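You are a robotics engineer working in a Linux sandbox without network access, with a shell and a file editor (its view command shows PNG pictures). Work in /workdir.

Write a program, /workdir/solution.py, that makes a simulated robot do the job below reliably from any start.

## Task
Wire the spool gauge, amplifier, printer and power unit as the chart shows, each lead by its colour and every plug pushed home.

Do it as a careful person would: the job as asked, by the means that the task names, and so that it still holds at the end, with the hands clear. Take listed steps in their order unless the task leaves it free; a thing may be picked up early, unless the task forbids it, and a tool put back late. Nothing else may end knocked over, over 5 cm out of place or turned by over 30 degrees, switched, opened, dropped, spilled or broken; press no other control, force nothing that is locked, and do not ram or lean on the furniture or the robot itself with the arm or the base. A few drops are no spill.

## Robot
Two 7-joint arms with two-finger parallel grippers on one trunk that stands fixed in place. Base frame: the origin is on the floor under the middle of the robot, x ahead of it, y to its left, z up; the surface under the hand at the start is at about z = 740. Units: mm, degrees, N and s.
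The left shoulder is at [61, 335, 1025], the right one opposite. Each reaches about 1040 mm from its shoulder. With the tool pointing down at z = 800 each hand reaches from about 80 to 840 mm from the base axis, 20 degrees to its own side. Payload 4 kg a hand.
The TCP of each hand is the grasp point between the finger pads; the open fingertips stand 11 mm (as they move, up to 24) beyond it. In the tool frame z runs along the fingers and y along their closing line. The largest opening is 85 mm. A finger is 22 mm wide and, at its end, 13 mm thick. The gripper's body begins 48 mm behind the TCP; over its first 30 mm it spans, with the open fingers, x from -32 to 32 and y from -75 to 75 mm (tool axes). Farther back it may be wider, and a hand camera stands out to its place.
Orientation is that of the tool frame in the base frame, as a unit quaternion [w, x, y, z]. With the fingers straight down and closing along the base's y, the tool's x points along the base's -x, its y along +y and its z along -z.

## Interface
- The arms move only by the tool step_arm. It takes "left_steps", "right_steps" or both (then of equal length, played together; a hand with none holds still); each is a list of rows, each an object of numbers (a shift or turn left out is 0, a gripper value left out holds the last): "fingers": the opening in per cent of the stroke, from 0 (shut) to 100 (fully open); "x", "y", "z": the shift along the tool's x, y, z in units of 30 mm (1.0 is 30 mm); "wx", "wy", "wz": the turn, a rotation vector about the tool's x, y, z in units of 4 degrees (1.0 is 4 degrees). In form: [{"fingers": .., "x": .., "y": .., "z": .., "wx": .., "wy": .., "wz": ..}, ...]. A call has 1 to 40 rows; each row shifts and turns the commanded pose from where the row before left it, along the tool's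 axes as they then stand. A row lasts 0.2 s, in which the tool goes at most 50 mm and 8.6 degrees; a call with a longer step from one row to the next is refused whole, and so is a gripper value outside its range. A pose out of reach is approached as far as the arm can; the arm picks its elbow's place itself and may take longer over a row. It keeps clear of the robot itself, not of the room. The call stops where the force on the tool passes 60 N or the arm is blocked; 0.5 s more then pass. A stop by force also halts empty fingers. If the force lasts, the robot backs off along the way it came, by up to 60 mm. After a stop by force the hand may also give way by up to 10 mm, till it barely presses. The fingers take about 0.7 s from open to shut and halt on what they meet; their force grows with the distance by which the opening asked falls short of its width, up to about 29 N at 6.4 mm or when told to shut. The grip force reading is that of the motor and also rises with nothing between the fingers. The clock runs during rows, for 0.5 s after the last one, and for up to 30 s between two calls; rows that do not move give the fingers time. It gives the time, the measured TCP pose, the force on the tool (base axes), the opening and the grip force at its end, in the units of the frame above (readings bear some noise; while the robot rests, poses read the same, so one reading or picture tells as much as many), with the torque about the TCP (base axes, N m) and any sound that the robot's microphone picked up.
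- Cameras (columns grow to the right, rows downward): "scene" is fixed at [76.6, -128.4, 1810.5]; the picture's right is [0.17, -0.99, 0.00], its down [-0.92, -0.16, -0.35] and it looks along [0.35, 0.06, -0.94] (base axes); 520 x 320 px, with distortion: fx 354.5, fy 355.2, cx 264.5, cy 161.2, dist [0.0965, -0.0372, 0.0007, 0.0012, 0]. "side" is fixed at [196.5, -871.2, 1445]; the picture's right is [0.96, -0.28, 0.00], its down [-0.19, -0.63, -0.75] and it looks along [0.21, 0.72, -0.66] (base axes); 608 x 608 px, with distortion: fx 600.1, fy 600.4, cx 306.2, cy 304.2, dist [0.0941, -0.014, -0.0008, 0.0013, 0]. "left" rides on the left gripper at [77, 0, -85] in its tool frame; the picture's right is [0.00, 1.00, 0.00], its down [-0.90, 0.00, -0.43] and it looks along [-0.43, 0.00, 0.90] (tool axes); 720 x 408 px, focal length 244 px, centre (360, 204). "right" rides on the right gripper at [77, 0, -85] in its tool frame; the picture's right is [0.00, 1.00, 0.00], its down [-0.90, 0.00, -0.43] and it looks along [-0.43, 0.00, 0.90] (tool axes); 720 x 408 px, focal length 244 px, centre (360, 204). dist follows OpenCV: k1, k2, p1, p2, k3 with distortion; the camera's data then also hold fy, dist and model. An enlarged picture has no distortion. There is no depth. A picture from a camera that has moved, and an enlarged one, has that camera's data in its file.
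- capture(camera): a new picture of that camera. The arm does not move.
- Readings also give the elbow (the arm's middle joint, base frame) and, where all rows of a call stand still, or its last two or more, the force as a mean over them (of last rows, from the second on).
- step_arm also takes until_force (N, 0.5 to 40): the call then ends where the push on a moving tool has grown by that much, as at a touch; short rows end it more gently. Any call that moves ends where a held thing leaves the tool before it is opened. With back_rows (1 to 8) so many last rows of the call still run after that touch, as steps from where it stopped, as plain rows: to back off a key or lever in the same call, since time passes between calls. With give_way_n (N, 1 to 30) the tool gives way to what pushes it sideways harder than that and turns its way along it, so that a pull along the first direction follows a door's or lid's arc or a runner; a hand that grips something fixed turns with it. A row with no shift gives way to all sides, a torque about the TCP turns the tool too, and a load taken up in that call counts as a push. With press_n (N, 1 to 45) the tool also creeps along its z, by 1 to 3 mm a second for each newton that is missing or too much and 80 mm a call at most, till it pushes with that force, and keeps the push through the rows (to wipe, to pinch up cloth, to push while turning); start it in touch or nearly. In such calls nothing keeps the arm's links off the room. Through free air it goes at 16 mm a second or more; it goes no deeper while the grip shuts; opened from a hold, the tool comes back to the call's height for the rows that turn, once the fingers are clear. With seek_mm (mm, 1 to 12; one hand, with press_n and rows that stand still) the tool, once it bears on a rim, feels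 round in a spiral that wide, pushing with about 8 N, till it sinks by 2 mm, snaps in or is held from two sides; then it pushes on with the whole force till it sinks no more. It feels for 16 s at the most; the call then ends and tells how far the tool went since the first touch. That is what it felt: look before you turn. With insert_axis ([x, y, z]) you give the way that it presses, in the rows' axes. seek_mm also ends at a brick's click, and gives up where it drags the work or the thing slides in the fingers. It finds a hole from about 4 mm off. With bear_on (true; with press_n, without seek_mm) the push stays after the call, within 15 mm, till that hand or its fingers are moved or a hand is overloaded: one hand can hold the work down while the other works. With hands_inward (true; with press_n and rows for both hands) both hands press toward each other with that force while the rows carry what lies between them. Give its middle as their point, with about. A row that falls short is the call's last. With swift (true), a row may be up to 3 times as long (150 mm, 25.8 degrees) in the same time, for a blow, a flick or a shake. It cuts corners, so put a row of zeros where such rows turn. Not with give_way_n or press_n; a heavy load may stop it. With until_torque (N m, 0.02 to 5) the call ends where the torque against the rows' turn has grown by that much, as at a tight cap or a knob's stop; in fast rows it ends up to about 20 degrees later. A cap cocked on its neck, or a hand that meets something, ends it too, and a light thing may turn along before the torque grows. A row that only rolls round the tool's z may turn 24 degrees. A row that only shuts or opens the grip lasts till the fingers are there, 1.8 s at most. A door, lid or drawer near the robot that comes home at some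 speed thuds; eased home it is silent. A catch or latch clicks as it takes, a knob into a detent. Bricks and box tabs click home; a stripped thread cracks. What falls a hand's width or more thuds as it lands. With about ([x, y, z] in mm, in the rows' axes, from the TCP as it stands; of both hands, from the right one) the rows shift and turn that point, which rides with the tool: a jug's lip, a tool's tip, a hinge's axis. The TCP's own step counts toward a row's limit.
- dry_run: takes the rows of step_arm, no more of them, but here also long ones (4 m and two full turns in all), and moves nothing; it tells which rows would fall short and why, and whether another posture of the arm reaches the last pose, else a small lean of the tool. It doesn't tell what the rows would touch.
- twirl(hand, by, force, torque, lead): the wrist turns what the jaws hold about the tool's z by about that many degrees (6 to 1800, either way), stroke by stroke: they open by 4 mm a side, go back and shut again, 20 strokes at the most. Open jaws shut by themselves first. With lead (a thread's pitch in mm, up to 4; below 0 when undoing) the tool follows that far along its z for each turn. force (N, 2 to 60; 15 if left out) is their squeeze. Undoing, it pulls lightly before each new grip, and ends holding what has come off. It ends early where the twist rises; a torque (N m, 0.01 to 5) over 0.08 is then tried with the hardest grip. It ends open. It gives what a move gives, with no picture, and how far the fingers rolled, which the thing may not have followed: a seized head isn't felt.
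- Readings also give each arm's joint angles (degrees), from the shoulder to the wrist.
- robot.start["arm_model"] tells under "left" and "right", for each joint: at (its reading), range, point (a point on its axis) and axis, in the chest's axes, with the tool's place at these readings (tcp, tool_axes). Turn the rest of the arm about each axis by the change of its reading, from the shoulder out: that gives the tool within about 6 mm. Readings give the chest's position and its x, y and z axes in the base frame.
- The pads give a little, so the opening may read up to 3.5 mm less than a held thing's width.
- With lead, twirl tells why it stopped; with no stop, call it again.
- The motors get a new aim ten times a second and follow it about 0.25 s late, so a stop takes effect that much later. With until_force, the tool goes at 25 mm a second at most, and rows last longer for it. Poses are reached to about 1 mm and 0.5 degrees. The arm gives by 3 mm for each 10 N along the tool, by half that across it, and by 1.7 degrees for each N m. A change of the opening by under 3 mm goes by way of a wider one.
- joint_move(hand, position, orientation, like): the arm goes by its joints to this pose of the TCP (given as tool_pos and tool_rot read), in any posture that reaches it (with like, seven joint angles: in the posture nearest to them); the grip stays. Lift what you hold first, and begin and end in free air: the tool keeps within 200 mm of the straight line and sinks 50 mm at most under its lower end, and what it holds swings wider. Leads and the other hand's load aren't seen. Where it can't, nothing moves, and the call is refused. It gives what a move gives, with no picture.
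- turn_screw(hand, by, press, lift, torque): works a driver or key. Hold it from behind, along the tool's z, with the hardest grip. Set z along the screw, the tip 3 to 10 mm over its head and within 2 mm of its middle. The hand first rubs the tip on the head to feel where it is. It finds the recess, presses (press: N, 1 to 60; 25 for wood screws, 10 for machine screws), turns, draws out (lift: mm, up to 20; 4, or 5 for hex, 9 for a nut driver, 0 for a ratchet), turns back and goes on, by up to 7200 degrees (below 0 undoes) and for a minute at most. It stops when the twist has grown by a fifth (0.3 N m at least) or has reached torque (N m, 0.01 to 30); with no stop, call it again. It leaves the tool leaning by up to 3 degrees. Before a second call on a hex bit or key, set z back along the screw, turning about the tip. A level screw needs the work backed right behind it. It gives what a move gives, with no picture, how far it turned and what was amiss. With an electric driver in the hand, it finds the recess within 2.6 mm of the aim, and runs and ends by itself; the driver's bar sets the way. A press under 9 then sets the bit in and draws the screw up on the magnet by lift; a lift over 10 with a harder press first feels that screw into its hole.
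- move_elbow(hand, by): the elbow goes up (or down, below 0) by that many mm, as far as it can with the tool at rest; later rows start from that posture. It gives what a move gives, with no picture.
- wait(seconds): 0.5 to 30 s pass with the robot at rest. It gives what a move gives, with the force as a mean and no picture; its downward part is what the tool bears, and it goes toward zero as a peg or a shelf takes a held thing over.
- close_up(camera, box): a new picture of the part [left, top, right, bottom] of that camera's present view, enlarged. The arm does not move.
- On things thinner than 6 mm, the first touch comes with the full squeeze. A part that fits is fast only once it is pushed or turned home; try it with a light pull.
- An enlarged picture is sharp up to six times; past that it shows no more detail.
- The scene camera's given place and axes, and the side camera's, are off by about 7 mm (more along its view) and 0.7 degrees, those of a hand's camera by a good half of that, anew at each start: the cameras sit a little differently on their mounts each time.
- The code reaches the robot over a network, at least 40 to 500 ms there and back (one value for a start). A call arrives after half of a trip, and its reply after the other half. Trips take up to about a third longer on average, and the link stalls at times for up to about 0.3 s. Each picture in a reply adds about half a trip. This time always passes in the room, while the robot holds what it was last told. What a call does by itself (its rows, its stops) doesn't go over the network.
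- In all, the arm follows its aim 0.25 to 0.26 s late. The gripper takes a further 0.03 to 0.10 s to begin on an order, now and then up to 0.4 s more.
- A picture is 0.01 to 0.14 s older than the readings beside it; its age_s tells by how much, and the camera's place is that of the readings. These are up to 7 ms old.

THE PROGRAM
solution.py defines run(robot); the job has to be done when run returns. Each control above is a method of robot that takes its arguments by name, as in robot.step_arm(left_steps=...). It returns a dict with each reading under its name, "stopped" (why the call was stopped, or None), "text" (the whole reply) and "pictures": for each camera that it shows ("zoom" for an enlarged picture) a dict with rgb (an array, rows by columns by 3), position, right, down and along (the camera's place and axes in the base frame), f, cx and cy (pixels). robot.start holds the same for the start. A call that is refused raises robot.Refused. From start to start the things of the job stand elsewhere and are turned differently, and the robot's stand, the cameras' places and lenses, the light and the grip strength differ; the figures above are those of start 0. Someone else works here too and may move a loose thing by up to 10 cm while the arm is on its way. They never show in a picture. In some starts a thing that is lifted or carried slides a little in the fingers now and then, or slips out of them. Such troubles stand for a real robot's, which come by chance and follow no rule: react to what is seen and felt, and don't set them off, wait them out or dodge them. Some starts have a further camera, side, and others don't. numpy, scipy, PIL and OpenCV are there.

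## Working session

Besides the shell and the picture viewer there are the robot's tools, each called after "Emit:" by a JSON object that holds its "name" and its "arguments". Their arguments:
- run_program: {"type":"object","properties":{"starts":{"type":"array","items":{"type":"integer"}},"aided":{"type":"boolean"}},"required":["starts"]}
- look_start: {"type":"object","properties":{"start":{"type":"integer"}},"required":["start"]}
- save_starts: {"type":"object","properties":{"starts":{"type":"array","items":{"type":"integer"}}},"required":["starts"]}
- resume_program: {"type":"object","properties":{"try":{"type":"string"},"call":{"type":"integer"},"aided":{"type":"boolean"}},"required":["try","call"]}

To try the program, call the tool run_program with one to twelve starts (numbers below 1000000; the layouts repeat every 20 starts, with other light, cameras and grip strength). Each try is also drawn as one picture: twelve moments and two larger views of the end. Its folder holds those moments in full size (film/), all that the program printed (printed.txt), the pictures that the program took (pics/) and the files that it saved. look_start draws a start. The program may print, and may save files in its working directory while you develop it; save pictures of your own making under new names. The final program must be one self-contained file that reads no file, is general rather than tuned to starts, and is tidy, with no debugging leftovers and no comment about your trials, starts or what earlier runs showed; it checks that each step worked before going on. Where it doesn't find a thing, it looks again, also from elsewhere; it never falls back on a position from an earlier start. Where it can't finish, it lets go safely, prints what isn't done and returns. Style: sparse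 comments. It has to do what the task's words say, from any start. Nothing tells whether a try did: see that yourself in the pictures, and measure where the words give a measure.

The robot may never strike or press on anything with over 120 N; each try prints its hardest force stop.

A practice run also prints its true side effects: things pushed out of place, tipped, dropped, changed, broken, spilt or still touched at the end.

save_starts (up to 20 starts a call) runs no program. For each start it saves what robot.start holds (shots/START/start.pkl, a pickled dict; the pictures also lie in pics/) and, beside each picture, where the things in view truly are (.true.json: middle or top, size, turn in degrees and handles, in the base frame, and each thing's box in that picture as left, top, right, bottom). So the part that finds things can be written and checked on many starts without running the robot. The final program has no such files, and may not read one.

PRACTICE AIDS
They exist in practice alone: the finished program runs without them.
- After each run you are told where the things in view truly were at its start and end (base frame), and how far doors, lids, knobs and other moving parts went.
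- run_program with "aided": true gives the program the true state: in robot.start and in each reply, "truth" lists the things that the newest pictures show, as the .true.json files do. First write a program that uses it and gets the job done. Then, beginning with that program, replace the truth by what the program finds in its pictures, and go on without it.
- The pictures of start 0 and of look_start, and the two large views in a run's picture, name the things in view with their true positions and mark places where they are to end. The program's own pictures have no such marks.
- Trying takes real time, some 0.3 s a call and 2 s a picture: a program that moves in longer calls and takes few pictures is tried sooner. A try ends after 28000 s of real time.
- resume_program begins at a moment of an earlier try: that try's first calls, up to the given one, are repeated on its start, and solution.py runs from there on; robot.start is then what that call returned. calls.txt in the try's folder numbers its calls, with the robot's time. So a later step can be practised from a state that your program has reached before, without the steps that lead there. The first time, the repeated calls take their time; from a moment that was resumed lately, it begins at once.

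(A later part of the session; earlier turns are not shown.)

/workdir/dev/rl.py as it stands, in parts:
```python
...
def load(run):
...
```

Emit:
{"name": "run_program", "arguments": {"starts": [200,201,202,203,204,205,206,207,208,209,210,211], "aided": false}}

```text
start 200: the program ran to its end; ended at 812 s after 439 calls; force stops 0; side effects: none; picture: runs/016_start200/film.png
truly, at the start (base frame, mm): red lead middle [497.0, 36.0, 743.0]; red plug middle [491.0, 310.0, 747.0], turned 2.0 degrees; red plug middle [470.0, -236.0, 747.0], turned 165.0 degrees; yellow lead middle [326.0, -37.0, 743.0]; yellow plug middle [339.0, 237.0, 747.0], turned -2.0 degrees; yellow plug middle [318.0, -312.0, 747.0], turned 178.0 degrees; green lead middle [416.0, 35.0, 743.0]; green plug middle [417.0, 309.0, 747.0], turned -1.0 degrees; green plug middle [405.0, -240.0, 747.0], turned 176.0 degrees; blue lead middle [295.0, -218.0, 743.0]; blue plug middle [280.0, 56.0, 747.0], turned 2.0 degrees; blue plug middle [304.0, -493.0, 747.0], turned -178.0 degrees; white lead middle [493.0, -313.0, 743.0]; white plug middle [534.0, -84.0, 746.0], turned -9.0 degrees; white plug middle [450.0, -542.0, 746.0], turned 170.0 degrees; black lead middle [407.0, -114.0, 744.0]
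truly, at the end (base frame, mm): red lead middle [446.0, 105.0, 755.0]; red plug middle [574.0, 247.0, 780.0], turned -90.0 degrees; red plug middle [574.0, -33.0, 780.0], turned -91.0 degrees; yellow lead middle [454.0, 31.0, 761.0]; yellow plug middle [574.0, 199.0, 780.0], turned -90.0 degrees; yellow plug middle [574.0, -129.0, 781.0], turned -89.0 degrees; green lead middle [435.0, 96.0, 757.0]; green plug middle [574.0, 151.0, 780.0], turned -90.0 degrees; green plug middle [574.0, 15.0, 780.0], turned -90.0 degrees; blue lead middle [435.0, 3.0, 759.0]; blue plug middle [574.0, 103.0, 781.0], turned -89.0 degrees; blue plug middle [574.0, -81.0, 781.0], turned -91.0 degrees; white lead middle [465.0, -291.0, 759.0]; white plug middle [574.0, -177.0, 780.0], turned -90.0 degrees; white plug middle [574.0, -335.0, 780.0], turned -90.0 degrees; black lead middle [463.0, -338.0, 762.0]

start 201: the program ran to its end; ended at 869 s after 467 calls; force stops 0; side effects: none; picture: runs/016_start201/film.png
truly, at the start (base frame, mm): red lead middle [537.0, -16.0, 743.0]; red plug middle [551.0, 258.0, 747.0], turned -4.0 degrees; red plug middle [517.0, -290.0, 747.0], turned 177.0 degrees; yellow lead middle [407.0, 97.0, 743.0]; yellow plug middle [397.0, 371.0, 747.0], turned 3.0 degrees; yellow plug middle [423.0, -177.0, 747.0], turned -177.0 degrees; green lead middle [490.0, 92.0, 744.0]; green plug middle [446.0, 362.0, 747.0], turned 9.0 degrees; green plug middle [564.0, -169.0, 748.0], turned -157.0 degrees; blue lead middle [300.0, -221.0, 743.0]; blue plug middle [305.0, 53.0, 747.0], turned -2.0 degrees; blue plug middle [290.0, -495.0, 747.0], turned 178.0 degrees; white lead middle [361.0, -161.0, 743.0]; white plug middle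 [356.0, 73.0, 746.0], turned 1.0 degrees; white plug middle [366.0, -394.0, 746.0], turned -179.0 degrees; black lead middle [545.0, -328.0, 743.0]
truly, at the end (base frame, mm): red lead middle [448.0, 114.0, 758.0]; red plug middle [574.0, 247.0, 781.0], turned -86.0 degrees; red plug middle [574.0, -33.0, 781.0], turned -91.0 degrees; yellow lead middle [455.0, 33.0, 759.0]; yellow plug middle [574.0, 199.0, 781.0], turned -91.0 degrees; yellow plug middle [574.0, -129.0, 781.0], turned -89.0 degrees; green lead middle [437.0, 57.0, 760.0]; green plug middle [574.0, 151.0, 781.0], turned -89.0 degrees; green plug middle [574.0, 15.0, 780.0], turned -90.0 degrees; blue lead middle [435.0, 10.0, 759.0]; blue plug middle [574.0, 103.0, 781.0], turned -89.0 degrees; blue plug middle [575.0, -81.0, 780.0], turned -90.0 degrees; white lead middle [454.0, -261.0, 762.0]; white plug middle [573.0, -177.0, 781.0], turned -89.0 degrees; white plug middle [573.0, -335.0, 781.0], turned -90.0 degrees; black lead middle [463.0, -344.0, 760.0]

start 202: the program ran to its end; ended at 651 s after 367 calls; force stops 0; side effects: none; picture: runs/016_start202/film.png
truly, at the start (base frame, mm): red lead middle [462.0, 126.0, 743.0]; red plug middle [465.0, 400.0, 747.0], turned 0.0 degrees; red plug middle [422.0, -144.0, 747.0], turned 162.0 degrees; yellow lead middle [382.0, 12.0, 744.0]; yellow plug middle [432.0, 281.0, 747.0], turned -10.0 degrees; yellow plug middle [338.0, -259.0, 747.0], turned 171.0 degrees; green lead middle [388.0, 45.0, 744.0]; green plug middle [368.0, 319.0, 747.0], turned 2.0 degrees; green plug middle [406.0, -229.0, 747.0], turned -177.0 degrees; blue lead middle [303.0, -97.0, 743.0]; blue plug middle [276.0, 176.0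, 747.0], turned 5.0 degrees; blue plug middle [326.0, -371.0, 747.0], turned -175.0 degrees; white lead middle [371.0, -137.0, 743.0]; white plug middle [351.0, 96.0, 746.0], turned 5.0 degrees; white plug middle [389.0, -370.0, 746.0], turned -175.0 degrees; black lead middle [486.0, -112.0, 743.0]
truly, at the end (base frame, mm): red lead middle [445.0, 208.0, 756.0]; red plug middle [574.0, 347.0, 780.0], turned -90.0 degrees; red plug middle [574.0, 67.0, 780.0], turned -90.0 degrees; yellow lead middle [455.0, 134.0, 760.0]; yellow plug middle [574.0, 299.0, 780.0], turned -90.0 degrees; yellow plug middle [574.0, -29.0, 781.0], turned -90.0 degrees; green lead middle [434.0, 173.0, 757.0]; green plug middle [574.0, 251.0, 780.0], turned -90.0 degrees; green plug middle [574.0, 115.0, 780.0], turned -90.0 degrees; blue lead middle [435.0, 104.0, 759.0]; blue plug middle [574.0, 203.0, 780.0], turned -90.0 degrees; blue plug middle [574.0, 19.0, 781.0], turned -91.0 degrees; white lead middle [454.0, -160.0, 761.0]; white plug middle [573.0, -77.0, 781.0], turned -90.0 degrees; white plug middle [573.0, -235.0, 781.0], turned -90.0 degrees; black lead middle [462.0, -243.0, 760.0]

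start 203: the program ran to its end; ended at 798 s after 434 calls; force stops 0; side effects: none; picture: runs/016_start203/film.png
truly, at the start (base frame, mm): red lead middle [587.0, -135.0, 743.0]; red plug middle [608.0, 139.0, 747.0], turned -5.0 degrees; red plug middle [563.0, -408.0, 747.0], turned 175.0 degrees; yellow lead middle [374.0, -13.0, 743.0]; yellow plug middle [360.0, 261.0, 747.0], turned 3.0 degrees; yellow plug middle [376.0, -288.0, 747.0], turned 178.0 degrees; green lead middle [528.0, 29.0, 743.0]; green plug middle [468.0, 296.0, 747.0], turned 12.0 degrees; green plug middle [585.0, -240.0, 748.0], turned -165.0 degrees; blue lead middle [430.0, -213.0, 744.0]; blue plug middle [491.0, 50.0, 747.0], turned -2.0 degrees; blue plug middle [350.0, -474.0, 747.0], turned 165.0 degrees; white lead middle [442.0, -223.0, 743.0]; white plug middle [430.0, 7.0, 746.0], turned -12.0 degrees; white plug middle [439.0, -455.0, 746.0], turned 174.0 degrees; black lead middle [541.0, -292.0, 744.0]
truly, at the end (base frame, mm): red lead middle [495.0, 54.0, 757.0]; red plug middle [624.0, 197.0, 781.0], turned -90.0 degrees; red plug middle [624.0, -83.0, 781.0], turned -91.0 degrees; yellow lead middle [503.0, -20.0, 762.0]; yellow plug middle [624.0, 149.0, 780.0], turned -89.0 degrees; yellow plug middle [624.0, -179.0, 780.0], turned -90.0 degrees; green lead middle [485.0, 36.0, 758.0]; green plug middle [624.0, 101.0, 781.0], turned -89.0 degrees; green plug middle [624.0, -35.0, 780.0], turned -89.0 degrees; blue lead middle [485.0, -38.0, 759.0]; blue plug middle [624.0, 53.0, 781.0], turned -91.0 degrees; blue plug middle [624.0, -131.0, 781.0], turned -90.0 degrees; white lead middle [505.0, -292.0, 761.0]; white plug middle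 [623.0, -226.0, 780.0], turned -91.0 degrees; white plug middle [623.0, -384.0, 780.0], turned -93.0 degrees; black lead middle [512.0, -393.0, 760.0]

start 204: the program ran to its end; ended at 751 s after 416 calls; force stops 0; side effects: none; picture: runs/016_start204/film.png
truly, at the start (base frame, mm): red lead middle [481.0, 76.0, 743.0]; red plug middle [443.0, 346.0, 747.0], turned 12.0 degrees; red plug middle [511.0, -197.0, 747.0], turned -174.0 degrees; yellow lead middle [345.0, 185.0, 743.0]; yellow plug middle [353.0, 459.0, 747.0], turned -1.0 degrees; yellow plug middle [341.0, -90.0, 747.0], turned 179.0 degrees; green lead middle [548.0, 153.0, 743.0]; green plug middle [576.0, 426.0, 747.0], turned -8.0 degrees; green plug middle [542.0, -120.0, 747.0], turned -178.0 degrees; blue lead middle [328.0, -13.0, 743.0]; blue plug middle [310.0, 261.0, 747.0], turned 3.0 degrees; blue plug middle [341.0, -287.0, 747.0], turned -177.0 degrees; white lead middle [429.0, -25.0, 743.0]; white plug middle [453.0, 205.0, 746.0], turned 4.0 degrees; white plug middle [390.0, -255.0, 746.0], turned 171.0 degrees; black lead middle [420.0, -173.0, 743.0]
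truly, at the end (base frame, mm): red lead middle [444.0, 205.0, 759.0]; red plug middle [574.0, 347.0, 781.0], turned -85.0 degrees; red plug middle [574.0, 67.0, 781.0], turned -91.0 degrees; yellow lead middle [454.0, 131.0, 765.0]; yellow plug middle [574.0, 299.0, 781.0], turned -91.0 degrees; yellow plug middle [574.0, -29.0, 781.0], turned -89.0 degrees; green lead middle [436.0, 202.0, 758.0]; green plug middle [574.0, 251.0, 780.0], turned -90.0 degrees; green plug middle [574.0, 115.0, 781.0], turned -91.0 degrees; blue lead middle [435.0, 107.0, 758.0]; blue plug middle [574.0, 203.0, 781.0], turned -89.0 degrees; blue plug middle [574.0, 19.0, 781.0], turned -91.0 degrees; white lead middle [455.0, -165.0, 761.0]; white plug middle [573.0, -77.0, 781.0], turned -90.0 degrees; white plug middle [573.0, -235.0, 781.0], turned -90.0 degrees; black lead middle [463.0, -243.0, 760.0]

start 205: the program ran to its end; ended at 768 s after 421 calls; force stops 0; side effects: none; picture: runs/016_start205/film.png
truly, at the start (base frame, mm): red lead middle [544.0, 88.0, 744.0]; red plug middle [586.0, 359.0, 747.0], turned -9.0 degrees; red plug middle [493.0, -181.0, 748.0], turned 174.0 degrees; yellow lead middle [298.0, 10.0, 743.0]; yellow plug middle [291.0, 283.0, 747.0], turned 2.0 degrees; yellow plug middle [322.0, -261.0, 747.0], turned -171.0 degrees; green lead middle [513.0, 92.0, 743.0]; green plug middle [459.0, 361.0, 747.0], turned 11.0 degrees; green plug middle [562.0, -178.0, 747.0], turned -169.0 degrees; blue lead middle [313.0, -223.0, 743.0]; blue plug middle [291.0, 46.0, 747.0], turned 17.0 degrees; blue plug middle [314.0, -496.0, 747.0], turned -178.0 degrees; white lead middle [380.0, -255.0, 743.0]; white plug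 middle [370.0, -22.0, 746.0], turned 2.0 degrees; white plug middle [389.0, -489.0, 746.0], turned -178.0 degrees; black lead middle [504.0, -128.0, 743.0]
truly, at the end (base frame, mm): red lead middle [449.0, 92.0, 756.0]; red plug middle [574.0, 247.0, 781.0], turned -89.0 degrees; red plug middle [574.0, -33.0, 781.0], turned -91.0 degrees; yellow lead middle [455.0, 29.0, 762.0]; yellow plug middle [574.0, 199.0, 781.0], turned -91.0 degrees; yellow plug middle [574.0, -129.0, 781.0], turned -90.0 degrees; green lead middle [437.0, 66.0, 757.0]; green plug middle [574.0, 151.0, 781.0], turned -89.0 degrees; green plug middle [574.0, 15.0, 781.0], turned -91.0 degrees; blue lead middle [454.0, -11.0, 760.0]; blue plug middle [574.0, 103.0, 781.0], turned -88.0 degrees; blue plug middle [574.0, -81.0, 781.0], turned -86.0 degrees; white lead middle [454.0, -261.0, 761.0]; white plug middle [573.0, -177.0, 781.0], turned -90.0 degrees; white plug middle [573.0, -335.0, 781.0], turned -90.0 degrees; black lead middle [463.0, -344.0, 760.0]

start 206: the program ran to its end; ended at 685 s after 366 calls; force stops 0; side effects: none; picture: runs/016_start206/film.png
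truly, at the start (base frame, mm): red lead middle [451.0, -106.0, 743.0]; red plug middle [472.0, 168.0, 747.0], turned -5.0 degrees; red plug middle [425.0, -379.0, 747.0], turned 175.0 degrees; yellow lead middle [257.0, -78.0, 743.0]; yellow plug middle [240.0, 196.0, 747.0], turned 4.0 degrees; yellow plug middle [279.0, -351.0, 747.0], turned -176.0 degrees; green lead middle [411.0, 121.0, 743.0]; green plug middle [362.0, 391.0, 747.0], turned 10.0 degrees; green plug middle [456.0, -150.0, 747.0], turned -170.0 degrees; blue lead middle [344.0, -100.0, 743.0]; blue plug middle [319.0, 174.0, 747.0], turned 5.0 degrees; blue plug middle [363.0, -373.0, 747.0], turned -175.0 degrees; white lead middle [298.0, -233.0, 743.0]; white plug middle [299.0, 1.0, 746.0], turned 0.0 degrees; white plug middle [297.0, -466.0, 746.0], turned 180.0 degrees; black lead middle [391.0, -241.0, 743.0]
truly, at the end (base frame, mm): red lead middle [395.0, 102.0, 758.0]; red plug middle [524.0, 247.0, 781.0], turned -89.0 degrees; red plug middle [524.0, -33.0, 781.0], turned -91.0 degrees; yellow lead middle [404.0, 32.0, 765.0]; yellow plug middle [524.0, 199.0, 781.0], turned -91.0 degrees; yellow plug middle [524.0, -129.0, 781.0], turned -89.0 degrees; green lead middle [383.0, 92.0, 758.0]; green plug middle [524.0, 151.0, 781.0], turned -90.0 degrees; green plug middle [524.0, 15.0, 781.0], turned -91.0 degrees; blue lead middle [385.0, 14.0, 758.0]; blue plug middle [524.0, 103.0, 781.0], turned -90.0 degrees; blue plug middle [524.0, -81.0, 781.0], turned -91.0 degrees; white lead middle [404.0, -260.0, 761.0]; white plug middle [523.0, -177.0, 781.0], turned -90.0 degrees; white plug middle [523.0, -335.0, 781.0], turned -90.0 degrees; black lead middle [413.0, -344.0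, 760.0]

start 207: the program ran to its end; ended at 696 s after 409 calls; force stops 0; side effects: none; picture: runs/016_start207/film.png
truly, at the start (base frame, mm): red lead middle [493.0, -160.0, 743.0]; red plug middle [488.0, 114.0, 747.0], turned 0.0 degrees; red plug middle [493.0, -435.0, 747.0], turned -180.0 degrees; yellow lead middle [279.0, -12.0, 743.0]; yellow plug middle [289.0, 262.0, 747.0], turned -2.0 degrees; yellow plug middle [274.0, -286.0, 747.0], turned 178.0 degrees; green lead middle [440.0, -88.0, 744.0]; green plug middle [463.0, 186.0, 747.0], turned -6.0 degrees; green plug middle [400.0, -359.0, 747.0], turned 171.0 degrees; blue lead middle [304.0, -226.0, 743.0]; blue plug middle [326.0, 48.0, 747.0], turned -5.0 degrees; blue plug middle [277.0, -499.0, 747.0], turned 175.0 degrees; white lead middle [423.0, -196.0, 743.0]; white plug middle [412.0, 37.0, 746.0], turned 3.0 degrees; white plug middle [437.0, -428.0, 746.0], turned 177.0 degrees; black lead middle [354.0, -276.0, 743.0]
truly, at the end (base frame, mm): red lead middle [394.0, 53.0, 759.0]; red plug middle [524.0, 197.0, 780.0], turned -90.0 degrees; red plug middle [524.0, -83.0, 781.0], turned -91.0 degrees; yellow lead middle [403.0, -21.0, 765.0]; yellow plug middle [524.0, 149.0, 781.0], turned -91.0 degrees; yellow plug middle [524.0, -179.0, 781.0], turned -89.0 degrees; green lead middle [385.0, 12.0, 758.0]; green plug middle [524.0, 101.0, 780.0], turned -88.0 degrees; green plug middle [523.0, -35.0, 781.0], turned -91.0 degrees; blue lead middle [390.0, -18.0, 762.0]; blue plug middle [524.0, 53.0, 781.0], turned -89.0 degrees; blue plug middle [524.0, -131.0, 781.0], turned -91.0 degrees; white lead middle [406.0, -317.0, 760.0]; white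 plug middle [524.0, -227.0, 780.0], turned -90.0 degrees; white plug middle [523.0, -385.0, 781.0], turned -90.0 degrees; black lead middle [412.0, -392.0, 763.0]

start 208: the program ran to its end; ended at 824 s after 408 calls; force stops 0; side effects: none; picture: runs/016_start208/film.png
truly, at the start (base frame, mm): red lead middle [485.0, 71.0, 744.0]; red plug middle [462.0, 344.0, 747.0], turned 5.0 degrees; red plug middle [504.0, -202.0, 747.0], turned -173.0 degrees; yellow lead middle [335.0, 171.0, 743.0]; yellow plug middle [355.0, 445.0, 747.0], turned -4.0 degrees; yellow plug middle [320.0, -103.0, 747.0], turned 176.0 degrees; green lead middle [512.0, -5.0, 744.0]; green plug middle [547.0, 266.0, 747.0], turned -7.0 degrees; green plug middle [475.0, -277.0, 747.0], turned 174.0 degrees; blue lead middle [291.0, -40.0, 743.0]; blue plug middle [301.0, 234.0, 747.0], turned -3.0 degrees; blue plug middle [276.0, -315.0, 747.0], turned 177.0 degrees; white lead middle [391.0, -109.0, 743.0]; white plug middle [384.0, 124.0, 746.0], turned 2.0 degrees; white plug middle [399.0, -342.0, 746.0], turned -178.0 degrees; black lead middle [507.0, -88.0, 744.0]
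truly, at the end (base frame, mm): red lead middle [454.0, 188.0, 756.0]; red plug middle [574.0, 347.0, 781.0], turned -91.0 degrees; red plug middle [574.0, 67.0, 780.0], turned -90.0 degrees; yellow lead middle [454.0, 129.0, 764.0]; yellow plug middle [574.0, 299.0, 781.0], turned -91.0 degrees; yellow plug middle [574.0, -29.0, 781.0], turned -89.0 degrees; green lead middle [436.0, 204.0, 759.0]; green plug middle [574.0, 251.0, 781.0], turned -86.0 degrees; green plug middle [574.0, 115.0, 781.0], turned -91.0 degrees; blue lead middle [438.0, 128.0, 759.0]; blue plug middle [574.0, 203.0, 781.0], turned -89.0 degrees; blue plug middle [574.0, 19.0, 781.0], turned -91.0 degrees; white lead middle [454.0, -160.0, 761.0]; white plug middle [573.0, -77.0, 781.0], turned -90.0 degrees; white plug middle [573.0, -235.0, 781.0], turned -90.0 degrees; black lead middle [462.0, -245.0, 760.0]

start 209: the program ran to its end; ended at 774 s after 382 calls; force stops 0; side effects: none; picture: runs/016_start209/film.png
truly, at the start (base frame, mm): red lead middle [531.0, -16.0, 743.0]; red plug middle [550.0, 258.0, 747.0], turned -4.0 degrees; red plug middle [509.0, -289.0, 747.0], turned 176.0 degrees; yellow lead middle [357.0, 174.0, 743.0]; yellow plug middle [380.0, 448.0, 747.0], turned -5.0 degrees; yellow plug middle [339.0, -100.0, 747.0], turned 176.0 degrees; green lead middle [484.0, 164.0, 743.0]; green plug middle [403.0, 416.0, 747.0], turned 29.0 degrees; green plug middle [460.0, -102.0, 747.0], turned 161.0 degrees; blue lead middle [311.0, -29.0, 743.0]; blue plug middle [284.0, 245.0, 747.0], turned 5.0 degrees; blue plug middle [332.0, -302.0, 747.0], turned -175.0 degrees; white lead middle [392.0, -38.0, 743.0]; white plug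 middle [383.0, 196.0, 746.0], turned 2.0 degrees; white plug middle [401.0, -271.0, 746.0], turned -178.0 degrees; black lead middle [548.0, -144.0, 743.0]
truly, at the end (base frame, mm): red lead middle [446.0, 205.0, 756.0]; red plug middle [574.0, 347.0, 781.0], turned -89.0 degrees; red plug middle [574.0, 67.0, 781.0], turned -91.0 degrees; yellow lead middle [455.0, 132.0, 761.0]; yellow plug middle [574.0, 299.0, 781.0], turned -91.0 degrees; yellow plug middle [574.0, -29.0, 781.0], turned -89.0 degrees; green lead middle [434.0, 193.0, 757.0]; green plug middle [574.0, 251.0, 781.0], turned -89.0 degrees; green plug middle [574.0, 115.0, 781.0], turned -91.0 degrees; blue lead middle [435.0, 103.0, 759.0]; blue plug middle [574.0, 203.0, 781.0], turned -89.0 degrees; blue plug middle [574.0, 19.0, 781.0], turned -91.0 degrees; white lead middle [454.0, -160.0, 761.0]; white plug middle [573.0, -77.0, 781.0], turned -90.0 degrees; white plug middle [573.0, -235.0, 781.0], turned -90.0 degrees; black lead middle [463.0, -244.0, 760.0]

start 210: the program ran to its end; ended at 650 s after 381 calls; force stops 0; side effects: none; picture: runs/016_start210/film.png
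truly, at the start (base frame, mm): red lead middle [468.0, -19.0, 743.0]; red plug middle [459.0, 255.0, 747.0], turned 3.0 degrees; red plug middle [432.0, -289.0, 747.0], turned 162.0 degrees; yellow lead middle [311.0, -100.0, 743.0]; yellow plug middle [298.0, 174.0, 747.0], turned 4.0 degrees; yellow plug middle [322.0, -375.0, 747.0], turned -180.0 degrees; green lead middle [402.0, -109.0, 743.0]; green plug middle [415.0, 165.0, 747.0], turned -3.0 degrees; green plug middle [384.0, -383.0, 747.0], turned 177.0 degrees; blue lead middle [348.0, -249.0, 743.0]; blue plug middle [376.0, 24.0, 747.0], turned -6.0 degrees; blue plug middle [315.0, -522.0, 747.0], turned 177.0 degrees; white lead middle [400.0, -399.0, 743.0]; white plug middle [419.0, -166.0, 746.0], turned -5.0 degrees; white plug middle [380.0, -631.0, 746.0], turned 175.0 degrees; black lead middle [510.0, -186.0, 743.0]
truly, at the end (base frame, mm): red lead middle [447.0, 45.0, 757.0]; red plug middle [574.0, 197.0, 780.0], turned -89.0 degrees; red plug middle [574.0, -83.0, 781.0], turned -91.0 degrees; yellow lead middle [454.0, -19.0, 764.0]; yellow plug middle [574.0, 149.0, 781.0], turned -91.0 degrees; yellow plug middle [574.0, -179.0, 781.0], turned -90.0 degrees; green lead middle [434.0, 46.0, 758.0]; green plug middle [574.0, 101.0, 780.0], turned -89.0 degrees; green plug middle [574.0, -35.0, 781.0], turned -91.0 degrees; blue lead middle [436.0, -31.0, 758.0]; blue plug middle [574.0, 53.0, 780.0], turned -90.0 degrees; blue plug middle [574.0, -131.0, 781.0], turned -91.0 degrees; white lead middle [454.0, -310.0, 761.0]; white plug middle [573.0, -227.0, 781.0], turned -90.0 degrees; white plug middle [573.0, -385.0, 781.0], turned -90.0 degrees; black lead middle [463.0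, -393.0, 759.0]

start 211: the program ran to its end; ended at 624 s after 363 calls; force stops 0; side effects: none; picture: runs/016_start211/film.png
truly, at the start (base frame, mm): red lead middle [632.0, -172.0, 743.0]; red plug middle [631.0, 103.0, 747.0], turned 0.0 degrees; red plug middle [629.0, -446.0, 747.0], turned 180.0 degrees; yellow lead middle [552.0, 65.0, 743.0]; yellow plug middle [504.0, 335.0, 747.0], turned 6.0 degrees; yellow plug middle [602.0, -205.0, 747.0], turned -170.0 degrees; green lead middle [528.0, -83.0, 744.0]; green plug middle [569.0, 188.0, 747.0], turned -10.0 degrees; green plug middle [490.0, -355.0, 747.0], turned 173.0 degrees; blue lead middle [395.0, -148.0, 743.0]; blue plug middle [396.0, 126.0, 747.0], turned -1.0 degrees; blue plug middle [390.0, -423.0, 747.0], turned 179.0 degrees; white lead middle [504.0, -384.0, 743.0]; white plug middle [464.0, -154.0, 746.0], turned 10.0 degrees; white plug middle [544.0, -614.0, 746.0], turned -170.0 degrees; black lead middle [566.0, -337.0, 743.0]
truly, at the end (base frame, mm): red lead middle [546.0, 61.0, 756.0]; red plug middle [674.0, 197.0, 780.0], turned -90.0 degrees; red plug middle [674.0, -83.0, 780.0], turned -91.0 degrees; yellow lead middle [555.0, -17.0, 758.0]; yellow plug middle [674.0, 149.0, 780.0], turned -90.0 degrees; yellow plug middle [674.0, -179.0, 780.0], turned -90.0 degrees; green lead middle [532.0, 37.0, 758.0]; green plug middle [674.0, 101.0, 780.0], turned -90.0 degrees; green plug middle [673.0, -35.0, 781.0], turned -91.0 degrees; blue lead middle [535.0, -49.0, 759.0]; blue plug middle [674.0, 53.0, 780.0], turned -89.0 degrees; blue plug middle [674.0, -131.0, 780.0], turned -90.0 degrees; white lead middle [555.0, -310.0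, 760.0]; white plug middle [673.0, -227.0, 781.0], turned -90.0 degrees; white plug middle [674.0, -385.0, 780.0], turned -90.0 degrees; black lead middle [563.0, -393.0, 759.0]
```

```bash
cd /workdir && ls runs/016_start200 runs/016_start200/film; ls runs/016_start200/pics | tail -30; cat runs/016_start2*/printed.txt | head; tail -5 runs/016_start200/calls.txt
```

```text
runs/016_start200:
calls.txt
film
film.png
pics
printed.txt
solution.py

runs/016_start200/film:
00_0s.png
01_43s.png
02_89s.png
03_114s.png
04_144s.png
05_186s.png
06_261s.png
07_328s.png
08_410s.png
09_508s.png
10_703s.png
11_812s.png
455_zoom.json
455_zoom.png
457_zoom.json
457_zoom.png
459_zoom.json
459_zoom.png
462_zoom.json
462_zoom.png
464_zoom.json
464_zoom.png
466_zoom.json
466_zoom.png
469_zoom.json
469_zoom.png
471_zoom.json
471_zoom.png
473_zoom.json
473_zoom.png
476_zoom.json
476_zoom.png
478_zoom.json
478_zoom.png
480_zoom.json
480_zoom.png
482_zoom.json
482_zoom.png
484_zoom.json
484_zoom.png
486_zoom.json
486_zoom.png
435 804.3 s step_arm
436 804.6 s close_up
437 807.0 s step_arm
438 807.2 s close_up
439 811.5 s step_arm
```

View /workdir/runs/016_start200/film.png

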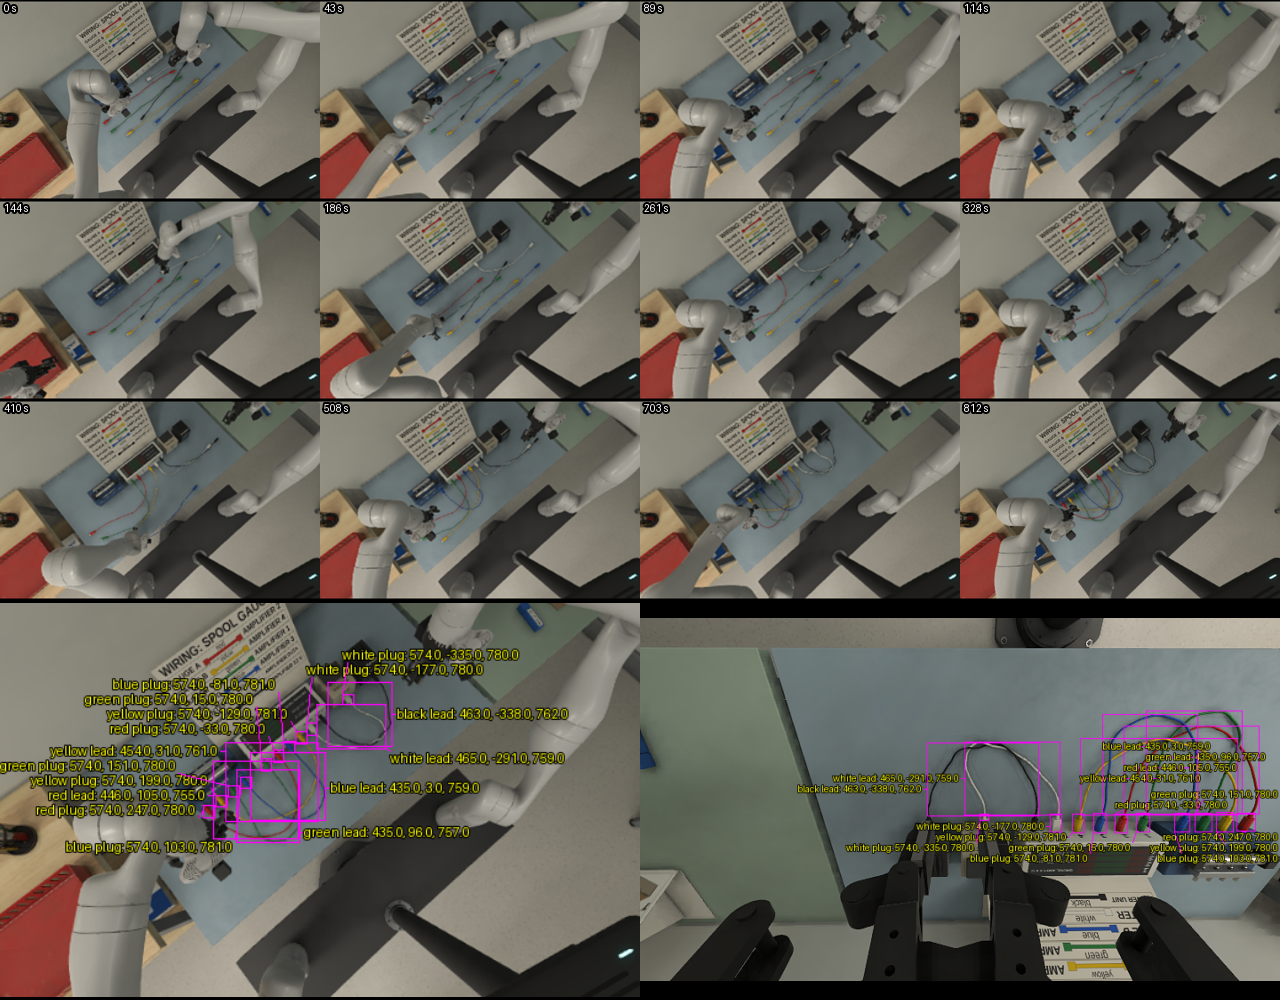

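```bash
cd /workdir && cat runs/016_start200/pics/486_zoom.json; cat dev/seat.py | head -50
```

```text
{"position": [472.9, 105.6, 954.1], "right": [0.0017, 1.0, 0.0026], "down": [0.8341, -0.0029, 0.5516], "along": [0.5516, 0.0012, -0.8341], "f": 1275.5, "cx": 412.3, "cy": 366.2, "age_s": 0.046}import sys,pickle,numpy as np,re
for a in sys.argv[1:]:
    run,c,y=a.split(':');f=open(f'/workdir/runs/{run}/log.pkl','rb');last=None;print(a)
    while True:
        try: n,name,tag,kw,r=pickle.load(f)
        except Exception: break
        if r.get('heard'): print('  ',n,tag,r['heard']) if last else 0
        for t in r.get('truth',[]) or []:
            if t['name']==c+' plug' and abs(t['centre'][1]-float(y))<4 and abs(t['centre'][2]-780)<4:
                k=(t['centre'],t['yaw'],t.get('tilt'))
                if k!=last: print('  ',n,tag,*k);last=k
    for l in open(f'/workdir/runs/{run}/trace.txt'):
        m=re.search(r'look_at_socket -> <'+c+r' \[\s*(\S+)\s+(\S+)',l)
        if m and abs(float(m[2])-float(y))<6: print('  ',l.strip())
```

```bash
cd /workdir && cat > dev/blacks.py <<'EOF'
# last close-ups of the two black sockets of each try, rectified to the plugs' mid-height
import sys,glob,json,numpy as np,cv2
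FACE={0:(590,-105),1:(590,-105),2:(590,-5),3:(640,-155),4:(590,-5),5:(590,-105),6:(540,-105),7:(540,-155),8:(590,-5),9:(590,-5),10:(590,-155),11:(690,-155)}
FACE.update(json.load(open('/workdir/dev/faces.json'),object_hook=lambda d:{int(k):v for k,v in d.items()}) if glob.glob('/workdir/dev/faces.json') else {})
tiles=[]
for d in sorted(glob.glob(f'/workdir/runs/{sys.argv[1]}_start*')):
    s=int(d.split('start')[-1]);fx,ay=FACE[s%20]
    files=sorted(glob.glob(d+'/pics/*_zoom.json'),key=lambda p:int(p.split('/')[-1].split('_')[0]))
    row=[]
    for dy in(-120,-350):
        p=np.array([fx-15,ay+dy,780.3]);pick=None
        for f in files:
            j=json.load(open(f))
            if abs(j['position'][2]-954)>8 or abs(j['position'][1]-p[1])>8: continue
            pick=f,j
        f,j=pick;im=cv2.imread(f.replace('.json','.png'))
        im=cv2.resize(im,(300,240),interpolation=cv2.INTER_AREA)[::-1,::-1]
        im=(255*(im/255.)**0.7).astype(np.uint8).copy()
        cv2.putText(im,f"{s} {'amp' if dy==-120 else 'power'} #{f.split('/')[-1][:3]}/{files[-1].split('/')[-1][:3]}",(3,232),0,0.5,(0,255,255),1)
        row.append(im)
    tiles+=row
while len(tiles)%6: tiles.append(tiles[0]*0)
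cv2.imwrite('/workdir/v/blacks.png',np.vstack([np.hstack(tiles[i:i+6]) for i in range(0,len(tiles),6)]))
EOF
python3 dev/blacks.py 016
```

```text
(no output)
```

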